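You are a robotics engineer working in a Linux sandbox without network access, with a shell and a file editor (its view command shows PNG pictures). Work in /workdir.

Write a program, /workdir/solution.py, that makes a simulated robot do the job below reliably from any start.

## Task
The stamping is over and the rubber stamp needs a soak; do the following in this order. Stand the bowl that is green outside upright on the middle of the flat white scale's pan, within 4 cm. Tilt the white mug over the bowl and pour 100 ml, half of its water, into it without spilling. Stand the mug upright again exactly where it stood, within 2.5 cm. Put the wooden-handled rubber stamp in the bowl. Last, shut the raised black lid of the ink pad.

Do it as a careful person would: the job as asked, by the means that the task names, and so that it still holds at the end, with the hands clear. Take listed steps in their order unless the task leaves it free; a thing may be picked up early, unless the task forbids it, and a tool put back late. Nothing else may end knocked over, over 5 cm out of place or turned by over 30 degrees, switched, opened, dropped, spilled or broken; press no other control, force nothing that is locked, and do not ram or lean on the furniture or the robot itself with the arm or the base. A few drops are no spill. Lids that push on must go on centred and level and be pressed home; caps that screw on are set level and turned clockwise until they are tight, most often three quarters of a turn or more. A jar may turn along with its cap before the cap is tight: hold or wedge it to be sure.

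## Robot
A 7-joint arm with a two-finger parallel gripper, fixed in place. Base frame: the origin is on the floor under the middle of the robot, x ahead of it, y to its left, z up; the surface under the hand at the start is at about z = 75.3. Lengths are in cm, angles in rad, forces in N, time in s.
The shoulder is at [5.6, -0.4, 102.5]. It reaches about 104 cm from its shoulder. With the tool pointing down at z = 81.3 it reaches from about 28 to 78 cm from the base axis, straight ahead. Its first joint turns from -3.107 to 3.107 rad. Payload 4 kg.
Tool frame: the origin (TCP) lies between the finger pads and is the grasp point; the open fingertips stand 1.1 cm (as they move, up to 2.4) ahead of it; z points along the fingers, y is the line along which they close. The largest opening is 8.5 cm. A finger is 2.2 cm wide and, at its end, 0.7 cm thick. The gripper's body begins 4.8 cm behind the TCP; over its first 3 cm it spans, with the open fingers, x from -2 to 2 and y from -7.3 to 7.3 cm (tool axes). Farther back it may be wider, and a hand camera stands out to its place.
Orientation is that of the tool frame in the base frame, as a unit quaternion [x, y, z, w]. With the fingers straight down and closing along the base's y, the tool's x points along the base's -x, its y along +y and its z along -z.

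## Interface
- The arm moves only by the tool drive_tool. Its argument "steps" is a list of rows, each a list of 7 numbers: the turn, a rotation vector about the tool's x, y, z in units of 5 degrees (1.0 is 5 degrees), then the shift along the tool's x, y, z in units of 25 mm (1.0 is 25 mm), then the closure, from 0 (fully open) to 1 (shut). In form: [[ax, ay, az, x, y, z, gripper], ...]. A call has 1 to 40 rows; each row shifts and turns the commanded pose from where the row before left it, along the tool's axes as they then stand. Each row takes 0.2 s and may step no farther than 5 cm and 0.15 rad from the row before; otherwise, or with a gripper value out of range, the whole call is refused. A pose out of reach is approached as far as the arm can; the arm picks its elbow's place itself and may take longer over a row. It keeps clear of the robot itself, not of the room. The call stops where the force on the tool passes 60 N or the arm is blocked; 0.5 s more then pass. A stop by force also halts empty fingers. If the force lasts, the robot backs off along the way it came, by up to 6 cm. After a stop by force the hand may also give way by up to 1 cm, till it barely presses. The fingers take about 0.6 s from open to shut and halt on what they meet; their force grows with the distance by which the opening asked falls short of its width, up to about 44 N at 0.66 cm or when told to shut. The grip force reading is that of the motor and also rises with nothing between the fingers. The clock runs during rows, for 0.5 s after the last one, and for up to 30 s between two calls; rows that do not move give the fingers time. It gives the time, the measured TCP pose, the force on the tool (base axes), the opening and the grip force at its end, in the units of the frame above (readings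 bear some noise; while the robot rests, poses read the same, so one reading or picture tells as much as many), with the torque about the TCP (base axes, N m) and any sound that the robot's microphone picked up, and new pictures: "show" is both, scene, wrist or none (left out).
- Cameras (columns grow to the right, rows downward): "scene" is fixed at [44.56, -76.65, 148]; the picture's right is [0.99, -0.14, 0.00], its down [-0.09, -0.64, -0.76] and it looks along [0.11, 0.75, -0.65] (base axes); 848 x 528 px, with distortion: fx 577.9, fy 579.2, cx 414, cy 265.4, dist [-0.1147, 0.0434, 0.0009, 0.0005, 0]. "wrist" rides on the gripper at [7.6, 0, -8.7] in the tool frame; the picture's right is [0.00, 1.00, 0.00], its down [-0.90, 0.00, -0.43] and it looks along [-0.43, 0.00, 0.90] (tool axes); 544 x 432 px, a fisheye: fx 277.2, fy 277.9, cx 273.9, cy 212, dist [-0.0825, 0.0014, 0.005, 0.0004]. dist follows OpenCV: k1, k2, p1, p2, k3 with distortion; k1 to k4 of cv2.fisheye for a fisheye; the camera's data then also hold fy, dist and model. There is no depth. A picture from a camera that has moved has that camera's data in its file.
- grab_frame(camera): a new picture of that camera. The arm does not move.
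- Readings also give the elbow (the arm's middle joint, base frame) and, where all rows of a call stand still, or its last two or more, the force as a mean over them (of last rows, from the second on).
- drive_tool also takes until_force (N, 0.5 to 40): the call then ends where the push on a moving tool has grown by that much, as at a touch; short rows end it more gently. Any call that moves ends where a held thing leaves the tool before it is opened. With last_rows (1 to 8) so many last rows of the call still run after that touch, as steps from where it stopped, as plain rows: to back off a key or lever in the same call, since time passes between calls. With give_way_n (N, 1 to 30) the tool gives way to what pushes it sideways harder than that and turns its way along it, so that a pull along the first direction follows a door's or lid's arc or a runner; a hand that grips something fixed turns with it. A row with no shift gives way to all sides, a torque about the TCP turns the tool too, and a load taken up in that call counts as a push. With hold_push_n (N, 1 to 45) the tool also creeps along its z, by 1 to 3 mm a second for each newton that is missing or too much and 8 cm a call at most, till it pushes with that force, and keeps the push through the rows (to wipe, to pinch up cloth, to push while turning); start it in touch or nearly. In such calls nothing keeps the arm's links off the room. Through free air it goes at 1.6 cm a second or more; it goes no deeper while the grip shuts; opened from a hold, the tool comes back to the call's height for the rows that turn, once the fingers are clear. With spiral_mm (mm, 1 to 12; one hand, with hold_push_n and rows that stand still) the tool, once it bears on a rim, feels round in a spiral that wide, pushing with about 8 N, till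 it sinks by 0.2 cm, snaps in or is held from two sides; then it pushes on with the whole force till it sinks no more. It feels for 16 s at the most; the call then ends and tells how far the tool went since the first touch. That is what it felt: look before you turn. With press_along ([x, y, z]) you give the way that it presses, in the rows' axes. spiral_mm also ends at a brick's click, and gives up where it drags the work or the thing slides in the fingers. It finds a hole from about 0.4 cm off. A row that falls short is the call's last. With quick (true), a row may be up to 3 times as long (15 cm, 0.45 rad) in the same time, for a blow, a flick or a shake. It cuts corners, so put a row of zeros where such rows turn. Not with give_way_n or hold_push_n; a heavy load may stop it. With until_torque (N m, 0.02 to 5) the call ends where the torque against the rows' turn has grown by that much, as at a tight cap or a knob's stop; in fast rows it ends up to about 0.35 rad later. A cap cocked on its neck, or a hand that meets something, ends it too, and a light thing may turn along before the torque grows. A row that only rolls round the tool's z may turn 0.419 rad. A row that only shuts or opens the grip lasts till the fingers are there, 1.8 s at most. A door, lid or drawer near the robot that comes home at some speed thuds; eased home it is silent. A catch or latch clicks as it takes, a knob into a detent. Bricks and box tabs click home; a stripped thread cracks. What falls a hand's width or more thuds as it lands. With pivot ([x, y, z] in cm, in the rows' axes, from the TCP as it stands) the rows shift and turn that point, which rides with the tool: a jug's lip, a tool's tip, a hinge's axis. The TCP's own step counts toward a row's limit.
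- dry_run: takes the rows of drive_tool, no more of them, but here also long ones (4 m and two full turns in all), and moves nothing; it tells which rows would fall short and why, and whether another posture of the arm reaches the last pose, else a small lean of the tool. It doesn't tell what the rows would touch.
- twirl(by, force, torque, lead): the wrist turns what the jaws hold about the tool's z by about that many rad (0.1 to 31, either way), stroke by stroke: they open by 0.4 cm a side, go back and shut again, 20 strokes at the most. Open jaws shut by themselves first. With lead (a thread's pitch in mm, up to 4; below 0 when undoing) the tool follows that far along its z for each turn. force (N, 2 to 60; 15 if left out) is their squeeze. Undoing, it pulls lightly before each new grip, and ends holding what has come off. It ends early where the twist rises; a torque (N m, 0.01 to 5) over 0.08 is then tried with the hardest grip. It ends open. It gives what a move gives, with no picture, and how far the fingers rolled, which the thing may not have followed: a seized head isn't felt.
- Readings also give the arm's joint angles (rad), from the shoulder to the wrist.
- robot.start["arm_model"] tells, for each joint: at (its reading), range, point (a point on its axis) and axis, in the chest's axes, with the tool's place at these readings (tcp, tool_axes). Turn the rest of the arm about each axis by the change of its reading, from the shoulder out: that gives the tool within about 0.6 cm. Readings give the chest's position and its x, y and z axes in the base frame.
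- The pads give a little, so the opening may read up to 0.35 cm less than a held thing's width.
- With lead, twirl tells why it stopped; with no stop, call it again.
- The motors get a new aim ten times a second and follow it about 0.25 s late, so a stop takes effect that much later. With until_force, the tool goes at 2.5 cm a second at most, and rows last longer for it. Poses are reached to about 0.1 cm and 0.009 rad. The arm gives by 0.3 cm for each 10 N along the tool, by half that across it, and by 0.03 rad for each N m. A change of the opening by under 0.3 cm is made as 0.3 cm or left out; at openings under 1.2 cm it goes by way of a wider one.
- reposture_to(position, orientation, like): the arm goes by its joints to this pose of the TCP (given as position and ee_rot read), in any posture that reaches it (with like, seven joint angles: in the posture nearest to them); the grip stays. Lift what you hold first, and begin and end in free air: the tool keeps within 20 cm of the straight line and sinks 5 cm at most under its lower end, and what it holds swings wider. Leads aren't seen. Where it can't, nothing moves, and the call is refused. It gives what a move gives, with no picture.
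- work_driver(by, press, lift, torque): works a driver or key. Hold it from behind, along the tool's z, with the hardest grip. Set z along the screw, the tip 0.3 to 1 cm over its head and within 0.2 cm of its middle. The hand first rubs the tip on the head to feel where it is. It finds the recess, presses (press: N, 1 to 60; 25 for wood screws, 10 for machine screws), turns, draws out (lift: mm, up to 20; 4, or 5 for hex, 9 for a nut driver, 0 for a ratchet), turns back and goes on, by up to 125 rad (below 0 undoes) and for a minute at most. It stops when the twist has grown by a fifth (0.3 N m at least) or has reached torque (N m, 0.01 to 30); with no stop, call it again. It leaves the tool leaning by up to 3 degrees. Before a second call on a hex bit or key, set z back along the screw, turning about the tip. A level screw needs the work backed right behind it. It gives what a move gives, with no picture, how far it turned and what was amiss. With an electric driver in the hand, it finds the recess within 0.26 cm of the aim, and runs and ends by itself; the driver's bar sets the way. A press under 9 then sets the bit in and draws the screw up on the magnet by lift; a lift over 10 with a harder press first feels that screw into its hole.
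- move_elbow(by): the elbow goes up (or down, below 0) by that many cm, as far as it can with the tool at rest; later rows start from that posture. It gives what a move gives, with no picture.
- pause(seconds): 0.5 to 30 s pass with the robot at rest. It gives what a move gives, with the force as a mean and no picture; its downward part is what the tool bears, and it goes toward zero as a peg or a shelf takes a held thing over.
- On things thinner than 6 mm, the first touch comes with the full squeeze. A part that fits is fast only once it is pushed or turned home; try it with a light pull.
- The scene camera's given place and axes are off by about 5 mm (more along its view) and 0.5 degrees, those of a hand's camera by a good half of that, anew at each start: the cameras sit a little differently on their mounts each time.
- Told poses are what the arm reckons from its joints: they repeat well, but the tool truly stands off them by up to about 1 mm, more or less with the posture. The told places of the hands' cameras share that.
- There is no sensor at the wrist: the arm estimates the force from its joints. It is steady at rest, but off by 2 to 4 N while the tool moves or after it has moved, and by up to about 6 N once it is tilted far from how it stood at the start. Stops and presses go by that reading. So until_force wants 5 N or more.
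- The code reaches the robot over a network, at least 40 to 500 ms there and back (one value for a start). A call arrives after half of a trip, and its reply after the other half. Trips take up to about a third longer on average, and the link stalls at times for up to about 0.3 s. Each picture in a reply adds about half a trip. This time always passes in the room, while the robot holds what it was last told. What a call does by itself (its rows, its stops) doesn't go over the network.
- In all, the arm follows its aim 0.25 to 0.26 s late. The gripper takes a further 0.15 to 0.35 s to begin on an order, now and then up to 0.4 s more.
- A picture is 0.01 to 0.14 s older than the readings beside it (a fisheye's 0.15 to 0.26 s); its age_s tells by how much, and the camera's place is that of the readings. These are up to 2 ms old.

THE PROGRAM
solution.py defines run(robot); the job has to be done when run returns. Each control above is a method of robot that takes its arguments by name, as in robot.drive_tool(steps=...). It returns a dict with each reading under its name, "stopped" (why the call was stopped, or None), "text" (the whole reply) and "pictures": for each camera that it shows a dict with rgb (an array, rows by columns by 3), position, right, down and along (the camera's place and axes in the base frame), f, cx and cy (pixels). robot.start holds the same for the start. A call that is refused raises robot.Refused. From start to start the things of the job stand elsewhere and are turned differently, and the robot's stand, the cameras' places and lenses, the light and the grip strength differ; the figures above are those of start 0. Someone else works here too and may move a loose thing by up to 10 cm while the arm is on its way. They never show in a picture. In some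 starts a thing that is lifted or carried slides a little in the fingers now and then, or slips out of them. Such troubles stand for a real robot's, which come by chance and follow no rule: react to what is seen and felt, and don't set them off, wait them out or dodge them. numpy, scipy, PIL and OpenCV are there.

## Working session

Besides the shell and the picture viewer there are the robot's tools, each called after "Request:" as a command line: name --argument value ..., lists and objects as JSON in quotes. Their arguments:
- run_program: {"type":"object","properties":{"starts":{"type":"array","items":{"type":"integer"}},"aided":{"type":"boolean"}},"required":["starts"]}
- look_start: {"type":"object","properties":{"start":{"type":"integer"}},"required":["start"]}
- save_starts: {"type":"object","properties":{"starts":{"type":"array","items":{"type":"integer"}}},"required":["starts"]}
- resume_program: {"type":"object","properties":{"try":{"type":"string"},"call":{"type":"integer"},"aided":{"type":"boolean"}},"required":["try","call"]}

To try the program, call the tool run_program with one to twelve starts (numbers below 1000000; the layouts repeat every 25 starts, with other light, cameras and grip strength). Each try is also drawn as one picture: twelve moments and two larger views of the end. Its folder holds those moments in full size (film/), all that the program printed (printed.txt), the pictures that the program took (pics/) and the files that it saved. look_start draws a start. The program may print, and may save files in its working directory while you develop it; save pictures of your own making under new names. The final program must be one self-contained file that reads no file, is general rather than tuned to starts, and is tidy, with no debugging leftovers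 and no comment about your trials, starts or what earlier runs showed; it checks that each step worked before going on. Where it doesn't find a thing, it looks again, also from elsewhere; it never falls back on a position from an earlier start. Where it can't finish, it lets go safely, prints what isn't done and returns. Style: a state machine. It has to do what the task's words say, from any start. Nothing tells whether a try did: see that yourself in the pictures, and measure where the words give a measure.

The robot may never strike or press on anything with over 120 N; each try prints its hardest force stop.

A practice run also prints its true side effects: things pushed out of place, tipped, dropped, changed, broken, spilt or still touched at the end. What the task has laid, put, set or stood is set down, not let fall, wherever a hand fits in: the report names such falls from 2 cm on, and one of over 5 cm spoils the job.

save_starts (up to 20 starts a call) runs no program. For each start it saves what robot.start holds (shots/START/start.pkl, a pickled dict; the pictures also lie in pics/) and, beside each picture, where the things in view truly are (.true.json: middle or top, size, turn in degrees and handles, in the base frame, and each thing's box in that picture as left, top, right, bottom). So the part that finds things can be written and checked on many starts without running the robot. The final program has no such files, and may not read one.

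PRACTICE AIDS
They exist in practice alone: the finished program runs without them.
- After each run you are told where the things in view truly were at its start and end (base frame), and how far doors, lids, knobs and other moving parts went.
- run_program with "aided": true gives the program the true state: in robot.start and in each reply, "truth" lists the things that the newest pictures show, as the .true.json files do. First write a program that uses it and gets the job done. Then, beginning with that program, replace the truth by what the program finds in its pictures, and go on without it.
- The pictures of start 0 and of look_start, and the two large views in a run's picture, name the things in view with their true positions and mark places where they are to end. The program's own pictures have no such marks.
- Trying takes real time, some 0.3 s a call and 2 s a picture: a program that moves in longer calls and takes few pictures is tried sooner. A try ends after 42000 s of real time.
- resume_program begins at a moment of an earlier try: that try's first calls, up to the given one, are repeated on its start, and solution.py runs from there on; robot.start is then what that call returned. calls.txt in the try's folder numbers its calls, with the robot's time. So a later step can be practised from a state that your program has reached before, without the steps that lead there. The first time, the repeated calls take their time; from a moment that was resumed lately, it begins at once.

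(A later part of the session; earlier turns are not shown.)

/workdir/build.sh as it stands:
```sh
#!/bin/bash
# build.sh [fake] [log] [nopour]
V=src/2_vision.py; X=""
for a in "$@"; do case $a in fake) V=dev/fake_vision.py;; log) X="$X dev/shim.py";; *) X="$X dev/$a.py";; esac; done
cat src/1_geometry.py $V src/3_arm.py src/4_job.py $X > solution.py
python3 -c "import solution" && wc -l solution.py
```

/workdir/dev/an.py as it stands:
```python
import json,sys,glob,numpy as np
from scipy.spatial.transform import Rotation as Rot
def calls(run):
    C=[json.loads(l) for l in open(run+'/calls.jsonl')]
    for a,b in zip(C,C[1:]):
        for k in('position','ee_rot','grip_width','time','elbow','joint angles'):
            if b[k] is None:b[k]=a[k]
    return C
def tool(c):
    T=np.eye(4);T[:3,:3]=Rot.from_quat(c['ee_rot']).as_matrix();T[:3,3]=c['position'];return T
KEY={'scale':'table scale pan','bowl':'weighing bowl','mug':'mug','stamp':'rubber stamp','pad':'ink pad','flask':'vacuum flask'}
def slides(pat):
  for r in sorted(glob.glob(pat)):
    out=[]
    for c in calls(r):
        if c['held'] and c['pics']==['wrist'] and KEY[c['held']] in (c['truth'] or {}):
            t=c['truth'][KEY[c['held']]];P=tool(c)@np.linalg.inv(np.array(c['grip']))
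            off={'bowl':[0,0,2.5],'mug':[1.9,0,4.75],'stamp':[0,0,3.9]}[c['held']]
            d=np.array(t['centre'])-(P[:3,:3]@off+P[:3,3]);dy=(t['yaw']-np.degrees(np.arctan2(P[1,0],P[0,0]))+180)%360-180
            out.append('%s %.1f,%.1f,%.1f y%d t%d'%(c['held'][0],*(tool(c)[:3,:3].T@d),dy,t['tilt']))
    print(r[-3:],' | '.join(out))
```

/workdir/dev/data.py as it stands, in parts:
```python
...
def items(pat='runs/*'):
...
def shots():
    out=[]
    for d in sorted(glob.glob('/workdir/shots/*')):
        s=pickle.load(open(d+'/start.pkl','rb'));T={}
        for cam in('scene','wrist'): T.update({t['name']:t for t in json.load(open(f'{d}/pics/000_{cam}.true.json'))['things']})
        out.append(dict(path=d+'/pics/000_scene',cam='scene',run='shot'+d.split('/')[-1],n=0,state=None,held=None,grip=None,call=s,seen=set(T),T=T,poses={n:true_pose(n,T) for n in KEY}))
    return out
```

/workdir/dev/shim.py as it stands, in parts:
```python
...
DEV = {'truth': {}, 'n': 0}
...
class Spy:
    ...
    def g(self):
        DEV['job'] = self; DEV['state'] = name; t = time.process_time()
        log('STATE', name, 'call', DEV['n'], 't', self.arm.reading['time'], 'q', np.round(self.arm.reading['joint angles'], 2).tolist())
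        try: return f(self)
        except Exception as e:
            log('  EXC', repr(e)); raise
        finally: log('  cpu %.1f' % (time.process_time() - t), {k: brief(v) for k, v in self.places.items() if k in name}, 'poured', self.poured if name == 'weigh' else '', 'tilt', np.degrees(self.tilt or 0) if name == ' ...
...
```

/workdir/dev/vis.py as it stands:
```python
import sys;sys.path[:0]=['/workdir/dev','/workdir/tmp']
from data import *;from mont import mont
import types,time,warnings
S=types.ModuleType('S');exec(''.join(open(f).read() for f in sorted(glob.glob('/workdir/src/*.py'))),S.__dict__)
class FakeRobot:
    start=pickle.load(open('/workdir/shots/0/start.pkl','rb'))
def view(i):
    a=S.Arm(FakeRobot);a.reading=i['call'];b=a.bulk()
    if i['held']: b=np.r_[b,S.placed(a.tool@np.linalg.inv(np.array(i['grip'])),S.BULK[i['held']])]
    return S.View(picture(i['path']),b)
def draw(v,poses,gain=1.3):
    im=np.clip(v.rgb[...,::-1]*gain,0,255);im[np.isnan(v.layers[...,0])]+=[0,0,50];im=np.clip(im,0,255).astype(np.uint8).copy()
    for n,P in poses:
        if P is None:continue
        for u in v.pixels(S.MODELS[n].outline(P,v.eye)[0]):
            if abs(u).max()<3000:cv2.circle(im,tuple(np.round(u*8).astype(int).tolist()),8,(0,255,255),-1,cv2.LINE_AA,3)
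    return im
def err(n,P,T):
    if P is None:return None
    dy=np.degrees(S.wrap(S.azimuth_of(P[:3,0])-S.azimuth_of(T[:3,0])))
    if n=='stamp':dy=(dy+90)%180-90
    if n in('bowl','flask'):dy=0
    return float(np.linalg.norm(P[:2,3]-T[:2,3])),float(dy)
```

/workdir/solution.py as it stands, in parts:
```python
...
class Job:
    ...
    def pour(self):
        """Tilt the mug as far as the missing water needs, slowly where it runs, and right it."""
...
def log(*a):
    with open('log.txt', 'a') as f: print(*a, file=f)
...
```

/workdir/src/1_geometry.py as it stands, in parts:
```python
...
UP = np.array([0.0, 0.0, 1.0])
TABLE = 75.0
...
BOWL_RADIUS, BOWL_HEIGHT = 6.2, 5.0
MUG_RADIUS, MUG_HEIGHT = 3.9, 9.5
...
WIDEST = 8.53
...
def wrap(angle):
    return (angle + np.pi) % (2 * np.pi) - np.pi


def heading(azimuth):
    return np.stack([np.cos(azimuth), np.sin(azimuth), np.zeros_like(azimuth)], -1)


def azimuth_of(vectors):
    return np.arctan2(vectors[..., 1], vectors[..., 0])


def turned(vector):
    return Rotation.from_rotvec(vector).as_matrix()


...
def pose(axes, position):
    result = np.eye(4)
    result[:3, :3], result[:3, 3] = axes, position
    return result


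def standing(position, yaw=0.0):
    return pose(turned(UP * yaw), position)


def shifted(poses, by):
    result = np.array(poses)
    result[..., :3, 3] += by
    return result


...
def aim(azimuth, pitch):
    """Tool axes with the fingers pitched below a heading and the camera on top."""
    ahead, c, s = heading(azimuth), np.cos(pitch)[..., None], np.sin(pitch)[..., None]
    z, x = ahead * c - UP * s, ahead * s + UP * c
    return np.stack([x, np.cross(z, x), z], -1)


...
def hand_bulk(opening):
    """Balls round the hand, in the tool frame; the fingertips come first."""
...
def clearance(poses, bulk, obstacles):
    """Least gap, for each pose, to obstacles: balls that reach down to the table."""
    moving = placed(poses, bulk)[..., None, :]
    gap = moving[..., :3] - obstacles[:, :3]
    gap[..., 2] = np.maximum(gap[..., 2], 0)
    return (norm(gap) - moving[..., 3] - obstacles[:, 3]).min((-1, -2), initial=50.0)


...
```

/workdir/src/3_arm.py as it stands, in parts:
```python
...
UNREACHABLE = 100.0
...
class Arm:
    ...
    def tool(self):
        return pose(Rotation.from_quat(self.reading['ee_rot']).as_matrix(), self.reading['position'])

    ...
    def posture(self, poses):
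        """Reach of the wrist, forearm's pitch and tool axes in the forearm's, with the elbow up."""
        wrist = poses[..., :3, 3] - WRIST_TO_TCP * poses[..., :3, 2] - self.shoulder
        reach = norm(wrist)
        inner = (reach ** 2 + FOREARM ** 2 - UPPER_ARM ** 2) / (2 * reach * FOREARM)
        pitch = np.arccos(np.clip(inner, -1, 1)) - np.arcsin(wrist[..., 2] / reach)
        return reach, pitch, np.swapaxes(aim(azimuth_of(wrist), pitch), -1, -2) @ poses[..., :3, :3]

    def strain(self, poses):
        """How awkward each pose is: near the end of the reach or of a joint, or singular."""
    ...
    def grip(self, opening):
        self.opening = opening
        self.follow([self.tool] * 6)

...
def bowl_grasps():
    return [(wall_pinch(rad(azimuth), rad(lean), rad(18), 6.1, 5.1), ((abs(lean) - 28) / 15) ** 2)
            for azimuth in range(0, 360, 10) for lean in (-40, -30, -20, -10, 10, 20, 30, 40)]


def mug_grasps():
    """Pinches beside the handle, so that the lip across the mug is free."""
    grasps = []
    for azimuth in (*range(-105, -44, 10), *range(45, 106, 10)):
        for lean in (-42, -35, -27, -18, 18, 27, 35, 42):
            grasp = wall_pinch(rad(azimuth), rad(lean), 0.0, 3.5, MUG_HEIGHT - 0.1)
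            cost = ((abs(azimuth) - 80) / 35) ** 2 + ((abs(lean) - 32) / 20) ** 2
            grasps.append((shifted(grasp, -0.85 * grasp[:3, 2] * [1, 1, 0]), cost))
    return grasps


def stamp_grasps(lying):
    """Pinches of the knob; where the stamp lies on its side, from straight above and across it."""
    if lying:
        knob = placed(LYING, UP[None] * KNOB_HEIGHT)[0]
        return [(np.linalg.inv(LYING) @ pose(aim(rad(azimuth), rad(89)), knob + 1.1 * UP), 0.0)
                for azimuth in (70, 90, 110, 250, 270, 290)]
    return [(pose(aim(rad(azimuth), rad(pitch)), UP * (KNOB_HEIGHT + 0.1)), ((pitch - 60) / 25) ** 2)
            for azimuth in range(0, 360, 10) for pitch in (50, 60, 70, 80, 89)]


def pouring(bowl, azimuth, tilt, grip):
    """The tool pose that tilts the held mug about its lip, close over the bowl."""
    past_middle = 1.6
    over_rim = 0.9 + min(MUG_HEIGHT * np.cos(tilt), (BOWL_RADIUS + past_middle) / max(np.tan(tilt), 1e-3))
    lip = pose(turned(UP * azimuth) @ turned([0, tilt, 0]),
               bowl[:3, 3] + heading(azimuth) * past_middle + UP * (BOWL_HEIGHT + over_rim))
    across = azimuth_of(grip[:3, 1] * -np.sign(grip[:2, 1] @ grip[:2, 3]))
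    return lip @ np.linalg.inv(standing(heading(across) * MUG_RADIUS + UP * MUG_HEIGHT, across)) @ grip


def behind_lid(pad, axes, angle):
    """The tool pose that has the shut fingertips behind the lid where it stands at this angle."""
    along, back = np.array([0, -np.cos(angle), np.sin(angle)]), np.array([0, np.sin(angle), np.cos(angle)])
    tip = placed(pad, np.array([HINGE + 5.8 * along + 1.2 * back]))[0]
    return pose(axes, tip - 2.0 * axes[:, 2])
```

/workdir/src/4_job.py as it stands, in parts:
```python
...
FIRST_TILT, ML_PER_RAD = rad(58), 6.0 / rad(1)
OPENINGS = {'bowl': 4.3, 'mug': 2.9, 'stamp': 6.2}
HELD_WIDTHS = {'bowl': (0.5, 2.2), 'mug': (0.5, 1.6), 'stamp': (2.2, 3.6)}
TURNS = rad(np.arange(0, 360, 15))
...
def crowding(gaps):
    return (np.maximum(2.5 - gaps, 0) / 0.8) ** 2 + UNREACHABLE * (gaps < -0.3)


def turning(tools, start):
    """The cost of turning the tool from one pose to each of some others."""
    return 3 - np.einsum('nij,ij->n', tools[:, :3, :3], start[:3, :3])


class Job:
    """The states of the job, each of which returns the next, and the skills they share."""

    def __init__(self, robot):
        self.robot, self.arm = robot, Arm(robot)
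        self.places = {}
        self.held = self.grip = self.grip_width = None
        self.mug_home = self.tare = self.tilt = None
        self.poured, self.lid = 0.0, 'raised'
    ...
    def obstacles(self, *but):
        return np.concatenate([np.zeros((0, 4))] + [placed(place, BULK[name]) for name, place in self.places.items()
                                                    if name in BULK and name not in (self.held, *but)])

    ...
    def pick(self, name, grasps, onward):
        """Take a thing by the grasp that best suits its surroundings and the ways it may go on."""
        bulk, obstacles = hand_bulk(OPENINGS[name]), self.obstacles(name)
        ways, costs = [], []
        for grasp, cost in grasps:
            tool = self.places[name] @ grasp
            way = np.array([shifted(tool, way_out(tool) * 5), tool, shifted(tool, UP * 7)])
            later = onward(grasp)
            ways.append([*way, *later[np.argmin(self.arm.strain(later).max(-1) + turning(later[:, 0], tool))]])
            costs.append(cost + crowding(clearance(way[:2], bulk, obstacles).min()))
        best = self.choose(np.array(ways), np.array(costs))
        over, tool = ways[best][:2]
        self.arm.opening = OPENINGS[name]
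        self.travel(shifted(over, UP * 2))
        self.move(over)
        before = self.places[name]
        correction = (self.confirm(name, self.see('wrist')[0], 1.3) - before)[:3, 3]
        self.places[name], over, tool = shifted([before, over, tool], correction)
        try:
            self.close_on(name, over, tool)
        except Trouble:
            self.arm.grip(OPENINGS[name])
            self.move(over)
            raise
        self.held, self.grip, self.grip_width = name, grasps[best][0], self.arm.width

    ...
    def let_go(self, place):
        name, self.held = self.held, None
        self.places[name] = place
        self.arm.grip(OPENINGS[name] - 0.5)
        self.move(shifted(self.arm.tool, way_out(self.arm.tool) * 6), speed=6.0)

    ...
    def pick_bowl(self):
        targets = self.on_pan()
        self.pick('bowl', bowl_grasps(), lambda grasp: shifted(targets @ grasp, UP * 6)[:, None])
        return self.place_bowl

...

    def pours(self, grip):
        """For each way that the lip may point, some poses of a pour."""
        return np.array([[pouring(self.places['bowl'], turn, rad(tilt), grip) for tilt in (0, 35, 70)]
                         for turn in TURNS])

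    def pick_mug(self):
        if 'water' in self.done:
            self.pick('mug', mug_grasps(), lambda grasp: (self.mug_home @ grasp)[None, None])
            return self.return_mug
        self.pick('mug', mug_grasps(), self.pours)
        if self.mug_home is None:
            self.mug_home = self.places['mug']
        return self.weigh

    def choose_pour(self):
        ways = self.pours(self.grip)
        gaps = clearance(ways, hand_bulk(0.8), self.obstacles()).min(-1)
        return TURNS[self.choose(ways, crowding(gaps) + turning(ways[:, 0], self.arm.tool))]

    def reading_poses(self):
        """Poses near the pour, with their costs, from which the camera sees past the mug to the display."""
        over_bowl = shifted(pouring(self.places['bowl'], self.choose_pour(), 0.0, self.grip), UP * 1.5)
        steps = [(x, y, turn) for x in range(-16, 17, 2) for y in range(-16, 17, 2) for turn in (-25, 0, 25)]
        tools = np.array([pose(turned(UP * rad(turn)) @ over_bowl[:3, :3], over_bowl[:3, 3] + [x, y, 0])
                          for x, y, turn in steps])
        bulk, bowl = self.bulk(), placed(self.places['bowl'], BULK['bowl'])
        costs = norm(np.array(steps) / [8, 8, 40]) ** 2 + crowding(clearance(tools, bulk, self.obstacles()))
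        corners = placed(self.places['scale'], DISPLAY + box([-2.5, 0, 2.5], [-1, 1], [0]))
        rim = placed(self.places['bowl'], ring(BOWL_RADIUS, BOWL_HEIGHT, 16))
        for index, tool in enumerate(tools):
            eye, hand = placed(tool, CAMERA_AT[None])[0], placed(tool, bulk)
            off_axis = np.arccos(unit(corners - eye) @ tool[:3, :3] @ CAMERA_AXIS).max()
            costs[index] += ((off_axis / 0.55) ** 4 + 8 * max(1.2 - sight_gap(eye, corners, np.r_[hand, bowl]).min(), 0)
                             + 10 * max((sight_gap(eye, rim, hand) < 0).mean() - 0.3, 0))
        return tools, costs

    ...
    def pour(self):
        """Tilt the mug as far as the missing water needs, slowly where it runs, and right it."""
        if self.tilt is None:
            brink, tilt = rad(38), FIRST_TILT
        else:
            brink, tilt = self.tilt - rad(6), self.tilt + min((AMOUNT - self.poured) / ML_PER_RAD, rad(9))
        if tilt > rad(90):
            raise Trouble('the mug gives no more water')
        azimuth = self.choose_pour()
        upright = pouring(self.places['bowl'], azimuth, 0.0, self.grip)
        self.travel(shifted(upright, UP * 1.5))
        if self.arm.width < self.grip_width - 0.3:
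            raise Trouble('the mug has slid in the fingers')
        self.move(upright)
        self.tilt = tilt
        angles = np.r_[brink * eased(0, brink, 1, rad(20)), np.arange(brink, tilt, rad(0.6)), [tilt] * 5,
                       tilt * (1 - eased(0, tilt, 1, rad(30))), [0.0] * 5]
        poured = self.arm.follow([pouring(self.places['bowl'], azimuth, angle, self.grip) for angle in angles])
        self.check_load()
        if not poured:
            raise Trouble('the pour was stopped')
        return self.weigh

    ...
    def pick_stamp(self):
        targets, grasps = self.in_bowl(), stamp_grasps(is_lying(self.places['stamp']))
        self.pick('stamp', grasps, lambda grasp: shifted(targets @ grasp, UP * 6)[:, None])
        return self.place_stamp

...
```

```bash
cd /workdir
cp solution.py tmp/sol_011.py; python3 - <<'E'
import sys;sys.path.insert(0,'/workdir/dev')
from data import *
for r in ['009_start213','011_start311','011_start317']:
    C=calls('/workdir/runs/'+r);k=[i for i,c in enumerate(C) if c['stopped'] and 'left' in c['stopped']][0]
    print(r)
    for c in C[k-6:k+2]:
        print('  ',c['n'],c['call'],c['state'],c['rows'],c['time'],c['position'],c['grip_width'],c['ft_force'],(c['stopped'] or '')[:45],[l for l in (c['text'] or '').split('\n') if 'sound' in l or 'gripper_f' in l])
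for r in sorted(glob.glob('/workdir/runs/011*')):
    C=calls(r);o=[]
    for a,c in zip(C,C[1:]):
        if c['held'] and (not a['held']): o.append('| %s %.2f'%(c['held'][0],a['grip_width']))
        if c['held'] and abs(a['grip_width']-c['grip_width'])>.045: o.append('%s@%d:%.2f'%(c['state'][:4],c['n'],c['grip_width']))
    print(r[-3:],' '.join(o))
    print('    ',[l.split('poured')[1].split() [0]+'@'+l.split('tilt')[1].strip()[:4] for l in open(r+'/log.txt') if 'cpu' in l and l.split('poured')[1].split()[0]!='tilt'])
slides('/workdir/runs/011*')
E
```

```text
009_start213
   56 drive_tool pick_mug 11 88.7 [83.86, 23.42, 84.42] 2.83 [-1.6, 0.8, 0.2]  []
   57 grab_frame pick_mug 0 88.7 [83.86, 23.42, 84.42] 2.83 None  []
   58 grab_frame pick_mug 0 88.7 [83.86, 23.42, 84.42] 2.83 None  []
   59 drive_tool pick_mug 6 93.0 [83.84, 23.41, 84.43] 0.97 [0.3, 0.5, -0.9]  []
   60 dry_run weigh 7 93.0 [83.84, 23.41, 84.43] 0.97 None  []
   61 dry_run weigh 3 93.0 [83.84, 23.41, 84.43] 0.97 None  []
   62 drive_tool weigh 7 96.7 [83.83, 23.37, 93.45] 0.0 [-0.9, 0.5, -1.3] stopped in row 7: the held thing left the too ['gripper_force: 19.2']
   63 drive_tool recover 2 98.1 [83.82, 23.37, 93.45] 0.0 [-1.5, 0.2, -2.6]  []
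011_start311
   47 drive_tool pick_mug 11 94.0 [56.33, -1.49, 84.38] 2.92 [0.1, 0.3, -0.3]  []
   48 grab_frame pick_mug 0 94.0 [56.33, -1.49, 84.38] 2.92 None  []
   49 grab_frame pick_mug 0 94.0 [56.33, -1.49, 84.38] 2.92 None  []
   50 drive_tool pick_mug 6 97.5 [56.38, -1.42, 84.46] 0.88 [1.6, 2.5, 0.6]  []
   51 dry_run weigh 7 97.5 [56.38, -1.42, 84.46] 0.88 None  []
   52 dry_run weigh 3 97.5 [56.38, -1.42, 84.46] 0.88 None  []
   53 drive_tool weigh 6 99.9 [56.36, -1.45, 91.36] 0.0 [1.1, 1.2, -0.7] stopped in row 6: the held thing left the too ['gripper_force: 30.7']
   54 drive_tool recover 2 100.9 [56.4, -1.41, 93.04] 0.0 [1.5, 0.8, 0.0]  []
011_start317
   61 grab_frame pick_mug 0 113.0 [61.52, -1.48, 84.31] 2.88 None  []
   62 grab_frame pick_mug 0 113.0 [61.52, -1.48, 84.31] 2.88 None  []
   63 drive_tool pick_mug 6 116.4 [61.56, -1.33, 84.39] 1.01 [1.4, 2.4, 0.1]  []
   64 dry_run weigh 7 116.4 [61.56, -1.33, 84.39] 1.01 None  []
   65 dry_run weigh 3 116.4 [61.56, -1.33, 84.39] 1.01 None  []
   66 drive_tool weigh 6 119.0 [61.48, -1.38, 91.4] 0.95 [0.0, -0.2, -7.3]  []
   67 drive_tool weigh 23 121.1 [65.77, -7.45, 92.0] 0.0 [0.6, -0.5, -2.1] stopped in row 8: the held thing left the too ['gripper_force: 23.5']
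   68 drive_tool recover 2 122.1 [65.75, -7.48, 93.02] 0.0 [0.8, 0.1, -1.9]  []
304 | b 1.11 | m 1.00 | s 3.05
     ['0@0.0', '57@58.0', '103@65.1']
309 | b 1.09 plac@24:0.96 | m 0.99 weig@67:0.90 | s 3.07
     ['0@0.0', '60@58.0', '98@64.6']
310 | b 1.04 plac@24:0.36 plac@27:0.31 | m 0.81 pour@75:0.76 pour@78:0.67 retu@89:0.73 retu@92:0.67 retu@93:0.73 | m 0.87 | s 3.08
     ['0@0.0', '62@58.0', '97@64.3']
311 | b 1.01 | m 0.88 weig@53:0.00 | m 0.88 pour@79:0.79 pour@94:0.68 | m 0.68 | s 3.08
     ['0.0@0.0', '0@0.0', '44@58.0', '94@67.0']
315 | b 1.11 | m 0.89 weig@66:0.81 | s 3.07
     ['0@0.0', '58@58.0', '99@65.0']
316 | b 1.12 | m 0.95 | s 3.12 plac@128:3.05
     ['0@0.0', '58@58.0', '98@65.0']
317 | b 1.08 | m 1.01 weig@66:0.95 weig@67:0.00 | m 0.95 weig@85:0.88 pour@107:0.72 weig@112:0.59 retu@119:0.52 retu@123:0.43 | s 3.01
     ['0.0@0.0', '0@0.0', '44@58.0', '96@67.0']
319 | b 1.15 | m 0.95 | s 3.00
     ['0@0.0', '59@58.0', '98@64.8']
321 | b 0.99 plac@24:0.36 | m 0.99 weig@55:0.91 pour@75:0.83 | s 3.07
     ['0@0.0', '60@58.0', '101@64.6']
323 | b 1.12 | m 1.01 weig@67:0.92 pour@89:0.84 | m 0.76 | s 3.08
     ['0@0.0', '60@58.0', '100@64.6']
304 b 0.7,-0.3,0.1 y173 t5 | m -0.0,0.0,0.0 y0 t1 | m -0.0,0.0,0.0 y0 t1 | m -0.0,0.1,-0.0 y0 t1 | m -0.0,0.1,-0.0 y0 t1 | m -0.0,0.0,0.0 y0 t1 | m -0.0,0.0,0.0 y0 t1 | s 0.1,-0.1,-0.0 y-177 t2
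309 b 0.5,0.4,0.1 y-173 t6 | m -0.1,0.0,0.0 y0 t0 | m -0.1,0.0,0.0 y0 t0 | m -0.0,-0.1,0.4 y-2 t3 | m 0.0,-0.1,0.4 y-2 t3 | m 0.1,-0.1,0.4 y-1 t4 | m 0.1,-0.1,0.4 y-1 t4 | s -0.1,0.1,-0.0 y0 t0
310 b -0.4,0.3,1.7 y170 t3 | m 0.1,-0.1,0.3 y-1 t1 | m 0.1,-0.1,0.3 y-1 t1 | m 0.0,-0.1,0.3 y0 t1 | m 0.0,-0.1,0.3 y0 t1 | m 0.4,0.1,1.4 y0 t11 | m 0.4,0.1,1.4 y0 t11 | s 0.1,0.0,0.0 y3 t0
311 b 0.6,-0.5,-0.1 y170 t7 | m -0.2,0.1,-0.1 y3 t1 | m -0.2,0.1,-0.1 y3 t1 | m 0.1,0.3,0.7 y8 t6 | m 0.1,0.3,0.7 y8 t6 | m 0.4,0.4,1.2 y11 t12 | m 0.4,0.4,1.2 y11 t12 | s -0.2,-0.3,-0.4 y178 t6
315 b 0.5,-0.3,-0.1 y170 t6 | m -0.1,-0.2,0.0 y-5 t1 | m -0.1,-0.2,0.0 y-5 t1 | m 0.1,-0.3,0.4 y-8 t4 | m 0.1,-0.3,0.4 y-8 t4 | m 0.1,-0.3,0.4 y-8 t4 | m 0.1,-0.3,0.4 y-8 t4 | s -0.2,0.0,-0.2 y-177 t1
316 b 0.7,-0.3,0.1 y169 t4 | m -0.0,0.1,0.1 y0 t1 | m -0.0,0.1,0.1 y0 t1 | m -0.0,0.1,0.2 y0 t2 | m -0.0,0.1,0.2 y0 t2 | m -0.0,0.0,0.1 y-1 t1 | m -0.0,0.0,0.1 y-1 t1 | s 0.0,0.0,0.1 y176 t0
317 b 0.7,-0.3,0.1 y176 t4 | m 0.1,0.0,0.5 y0 t4 | m 0.1,0.0,0.5 y0 t4 | m 0.0,0.0,0.5 y0 t4 | m 0.0,0.0,0.5 y0 t4 | m -0.0,0.3,2.4 y6 t13 | m -0.0,0.3,2.4 y6 t13 | s 0.1,-0.0,0.0 y-179 t0
319 b 0.5,0.3,-0.1 y-170 t6 | m -0.2,0.0,-0.0 y0 t1 | m -0.2,0.0,-0.0 y0 t1 | m -0.2,0.0,0.1 y-1 t1 | m -0.2,0.0,0.1 y-1 t1 | m -0.1,0.1,0.1 y-1 t1 | m -0.1,0.1,0.1 y-1 t1 | s 0.2,-0.0,0.1 y179 t1
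321 b -0.2,0.2,1.4 y81 t3 | m 0.0,-0.0,-0.0 y6 t4 | m 0.0,-0.0,-0.0 y6 t4 | m -0.0,-0.2,-0.0 y6 t4 | m -0.0,-0.2,-0.0 y6 t4 | m 0.2,-0.1,0.2 y9 t7 | m 0.2,-0.1,0.2 y9 t7 | s -0.2,-0.2,-0.2 y-176 t6
323 b 0.8,-0.4,0.0 y170 t4 | m 0.1,-0.0,0.3 y0 t3 | m 0.1,-0.0,0.3 y0 t3 | m 0.1,-0.0,0.3 y-1 t3 | m 0.1,-0.0,0.3 y-1 t3 | m 0.3,-0.1,0.7 y-2 t8 | m 0.3,-0.1,0.7 y-2 t8 | s 0.1,-0.2,0.1 y179 t5
```

View /workdir/runs/011_start311/film.png

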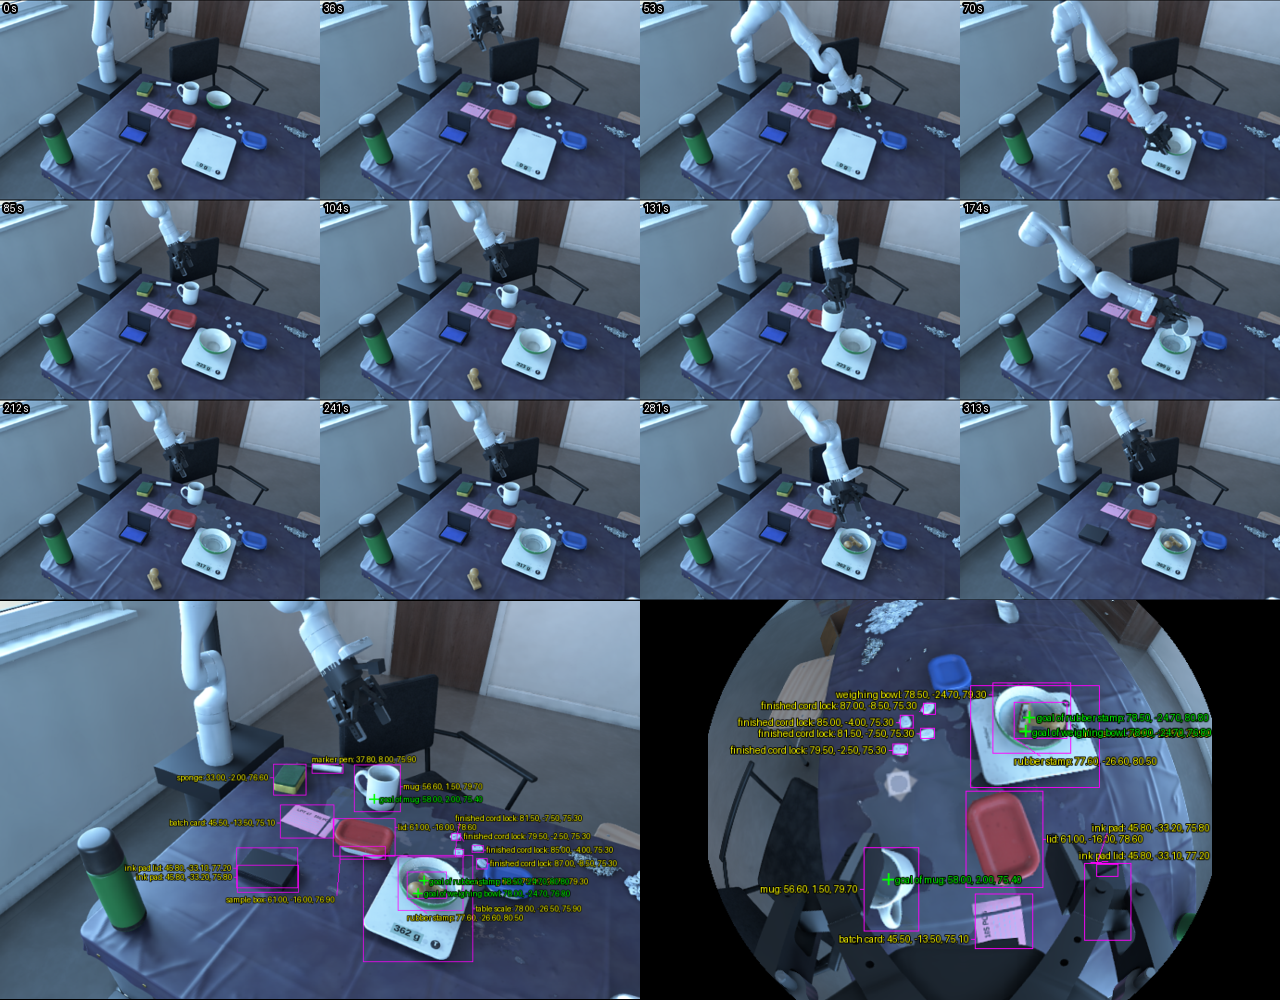

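```bash
cd /workdir && cp -r src tmp/src_011
python3 - <<'E'
p='src/3_arm.py';s=open(p).read()
def rep(a,b):
    global s
    assert s.count(a)==1,(s.count(a),a)
    s=s.replace(a,b)
def between(a,b,new):
    global s
    i=s.index(a);j=s.index(b,i);s=s[:i]+new+s[j:]
between("def mug_grasps():","def stamp_grasps(",'''def mug_grasps():
    """Grips round the body, from behind and above, with the handle ahead of the fingers or under the palm."""
    return [(pose(aim(rad(azimuth), rad(pitch)), UP * 7.2 - 0.3 * heading(rad(azimuth))),
             ((pitch - 48) / 20) ** 2 + np.sin(rad(azimuth)) ** 4 * 3)
            for azimuth in (*range(-50, 51, 10), *range(140, 221, 10)) for pitch in (40, 46, 54, 62)]


''')
between("def pouring(","def behind_lid(",'''def spouts(grip):
    """The tool's pose as seen from places on the mug's rim that are clear of fingers and handle, with their costs."""
    sides = rad([-62, -52, -40, 40, 52, 62])
    lips = azimuth_of(grip[:3, 2]) + sides
    frames = np.array([standing(heading(lip) * MUG_RADIUS + UP * MUG_HEIGHT, lip) for lip in lips])
    return np.linalg.inv(frames) @ grip, (sides / rad(45)) ** 4 / 2 + UNREACHABLE * (abs(wrap(lips)) < rad(55))


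def pouring(bowl, azimuth, tilt):
    """The pose of the lip of a mug that is tilted close over the bowl."""
    past_middle = 1.6
    over_rim = 0.9 + min(MUG_HEIGHT * np.cos(tilt), (BOWL_RADIUS + past_middle) / max(np.tan(tilt), 1e-3))
    return pose(turned(UP * azimuth) @ turned([0, tilt, 0]),
                bowl[:3, 3] + heading(azimuth) * past_middle + UP * (BOWL_HEIGHT + over_rim))


''')
open(p,'w').write(s)
p='src/4_job.py';s=open(p).read()
rep("'mug': 2.9,","'mug': WIDEST,");rep("'mug': (0.5, 1.6)","'mug': (7.3, 8.1)")
rep("""            later = onward(grasp)
            ways.append([*way, *later[np.argmin(self.arm.strain(later).max(-1) + turning(later[:, 0], tool))]])
            costs.append(cost + crowding(clearance(way[:2], bulk, obstacles).min()))
""","""            later, extra = onward(grasp)
            best = np.argmin(self.arm.strain(later).max(-1) + extra + turning(later[:, 0], tool))
            ways.append([*way, *later[best]])
            costs.append(cost + extra[best] + crowding(clearance(way[:2], bulk, obstacles).min()))
""")
rep("""        self.arm.grip(OPENINGS[name] - 0.5)
""","""        self.arm.grip(OPENINGS[name])
""")
rep("self.pick('bowl', bowl_grasps(), lambda grasp: shifted(targets @ grasp, UP * 6)[:, None])","self.pick('bowl', bowl_grasps(), ways_over(targets))")
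rep("self.pick('stamp', grasps, lambda grasp: shifted(targets @ grasp, UP * 6)[:, None])","self.pick('stamp', grasps, ways_over(targets))")
rep("self.pick('mug', mug_grasps(), lambda grasp: (self.mug_home @ grasp)[None, None])","self.pick('mug', mug_grasps(), ways_over(self.mug_home[None]))")
rep("class Job:",'''def ways_over(targets):
    """A function that gives, for a grasp, the ways on to these places, and their costs."""
    return lambda grasp: (shifted(targets @ grasp, UP * 6)[:, None], np.zeros(len(targets)))


class Job:''')
between("    def pours(self","    def pick_mug(",'''    def pours(self, grip):
        """Some poses of a pour, and its cost, for each place on the rim and each way that it may point."""
        lips = np.array([[pouring(self.places['bowl'], turn, rad(tilt)) for tilt in (0, 35, 70)] for turn in TURNS])
        tools, costs = spouts(grip)
        return (lips @ tools[:, None, None]).reshape(-1, 3, 4, 4), np.repeat(costs, len(TURNS))

''')
between("    def choose_pour(self","    def reading_poses(",'''    def choose_pour(self):
        """The best pour, as a function that gives the tool's pose for a tilt."""
        ways, costs = self.pours(self.grip)
        gaps = clearance(ways, hand_bulk(self.arm.width), self.obstacles()).min(-1)
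        best = self.choose(ways, costs + crowding(gaps + 1.0) + turning(ways[:, 0], self.arm.tool))
        spout, azimuth = spouts(self.grip)[0][best // len(TURNS)], TURNS[best % len(TURNS)]
        return lambda tilt: pouring(self.places['bowl'], azimuth, tilt) @ spout

''')
rep("shifted(pouring(self.places['bowl'], self.choose_pour(), 0.0, self.grip), UP * 1.5)","shifted(self.choose_pour()(0.0), UP * 1.5)")
rep("""        azimuth = self.choose_pour()
        upright = pouring(self.places['bowl'], azimuth, 0.0, self.grip)
""","""        tilted = self.choose_pour()
        upright = tilted(0.0)
""")
rep("[pouring(self.places['bowl'], azimuth, angle, self.grip) for angle in angles]","[tilted(angle) for angle in angles]")
open(p,'w').write(s)
E
cat > dev/truemug.py <<'E'
_confirm = Job.confirm
def confirm(self, name, view, slack):
    p = _confirm(self, name, view, slack)
    if name == 'mug':
        t = DEV['truth']['mug']; y = rad(t['yaw']); q = standing(np.r_[t['centre'][:2], TABLE] - 1.9 * heading(y), y)
        log('    vision err in tool axes', (self.arm.tool[:3, :3].T @ (p - q)[:3, 3]).round(2)); return q
    return p
Job.confirm = confirm
E
cat > tmp/plan.py <<'E'
# offline: which mug grasp / pour gets chosen in each layout
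import sys;sys.path.insert(0,'dev')
from vis import *
class Stop(Exception):pass
seen=set()
for s in sorted(shots(),key=lambda s:int(s['run'][4:])):
    P={k:v for k,v in s['poses'].items() if v is not None}
    if 'mug' not in P or 'scale' not in P: print(s['run'],'?');continue
    key=(tuple(P['mug'][:2,3].round()),tuple(P['scale'][:2,3].round()))
    if key in seen:continue
    seen.add(key)
    class R:
        start=s['call'];Refused=Stop
    j=S.Job(R);j.places=P;P['bowl']=S.standing(P['scale'][:3,3]);j.arm.reaches=lambda w:True
    ch=j.choose;got=[]
    def choose(w,c):
        b=ch(w,c);got.append((b,w[b],c[b],j.arm.strain(w[b]).max(),j.arm.posture(w[b])[0].max()));return b
    j.choose=choose
    def stop(*a):raise Stop
    j.travel=stop;t=time.time()
    try:j.pick_mug()
    except Stop:pass
    G=S.mug_grasps();g=G[got[0][0]][0];j.held,j.grip='mug',g;T=got[0][1][1]
    j.arm.reading=dict(j.arm.reading,position=T[:3,3],ee_rot=Rot.from_matrix(T[:3,:3]).as_quat(),grip_width=7.7);j.arm.opening=0
    f=j.choose_pour();b=got[1][0];gap=S.clearance(got[1][1],S.hand_bulk(7.7),j.obstacles()).min()
    print(s['run'][4:],'mug',P['mug'][:2,3].round(),int(np.degrees(S.azimuth_of(P['mug'][:3,0]))),'pan',P['scale'][:2,3].round(),'az %d pitch %d'%(np.degrees(S.azimuth_of(g[:3,2])),np.degrees(np.arcsin(-g[2,2]))+.5),'cost %.1f strain %.1f reach %.0f'%got[0][2:],'| side',b//24,'turn',b%24*15,'cost %.1f strain %.1f reach %.0f'%got[1][2:],'gap %.1f'%gap,'%.1fs'%(time.time()-t))
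E
OMP_NUM_THREADS=1 python3 tmp/plan.py
```

```text
0 mug [60. -5.] 5 pan [ 83. -25.] az 9 pitch 46 cost 0.9 strain 0.7 reach 67 | side 4 turn 75 cost 0.9 strain 0.7 reach 67 gap 2.7 0.4s
1 mug [58.  2.] 180 pan [ 78. -25.] az 150 pitch 46 cost 0.5 strain 0.7 reach 65 | side 2 turn 255 cost 0.7 strain 0.7 reach 65 gap 3.0 0.4s
3 mug [63. -3.] 180 pan [ 83. -30.] az 160 pitch 40 cost 1.1 strain 0.7 reach 67 | side 1 turn 255 cost 1.2 strain 0.7 reach 67 gap 2.7 0.3s
4 mug [63.  2.] 180 pan [ 83. -25.] az 170 pitch 46 cost 0.9 strain 0.7 reach 67 | side 4 turn 75 cost 1.2 strain 0.7 reach 67 gap 2.7 0.4s
5 mug [87. 22.] 90 pan [60.  2.] az -40 pitch 46 cost 0.8 strain 0.7 reach 68 | side 2 turn 345 cost 0.5 strain 0.7 reach 66 gap 3.0 0.3s
6 mug [53. -4.] 173 pan [ 78. -25.] az 140 pitch 46 cost 0.8 strain 0.7 reach 65 | side 2 turn 255 cost 0.4 strain 0.7 reach 65 gap 3.0 0.3s
7 mug [64. -5.] 5 pan [ 88. -25.] az 0 pitch 40 cost 2.0 strain 0.6 reach 67 | side 5 turn 75 cost 1.8 strain 0.6 reach 67 gap 2.2 0.3s
8 mug [ 46. -43.] 135 pan [ 41. -76.] az 170 pitch 40 cost 1.1 strain 1.0 reach 68 | side 1 turn 210 cost 1.4 strain 1.0 reach 68 gap 2.7 0.3s
9 mug [68.  2.] 180 pan [ 88. -25.] az 170 pitch 40 cost 2.0 strain 0.6 reach 67 | side 5 turn 75 cost 2.0 strain 0.6 reach 67 gap 2.2 0.3s
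12 mug [81. 28.] 94 pan [60.  2.] az -40 pitch 54 cost 0.9 strain 0.2 reach 67 | side 2 turn 300 cost 1.8 strain 0.2 reach 56 gap 3.0 0.3s
19 mug [64. -3.] -7 pan [ 88. -25.] az -10 pitch 40 cost 2.0 strain 0.6 reach 66 | side 0 turn 255 cost 2.0 strain 0.6 reach 66 gap 2.1 0.3s
20 mug [55. -9.] 173 pan [ 78. -30.] az -150 pitch 40 cost 0.7 strain 0.8 reach 66 | side 3 turn 60 cost 0.3 strain 0.7 reach 66 gap 3.0 0.4s
22 mug [62. -3.] -175 pan [ 83. -25.] az -170 pitch 46 cost 0.9 strain 0.7 reach 67 | side 4 turn 75 cost 0.9 strain 0.7 reach 67 gap 2.7 0.3s
```

```bash
cd /workdir && ./build.sh log truemug
```

```text
1212 solution.py
```

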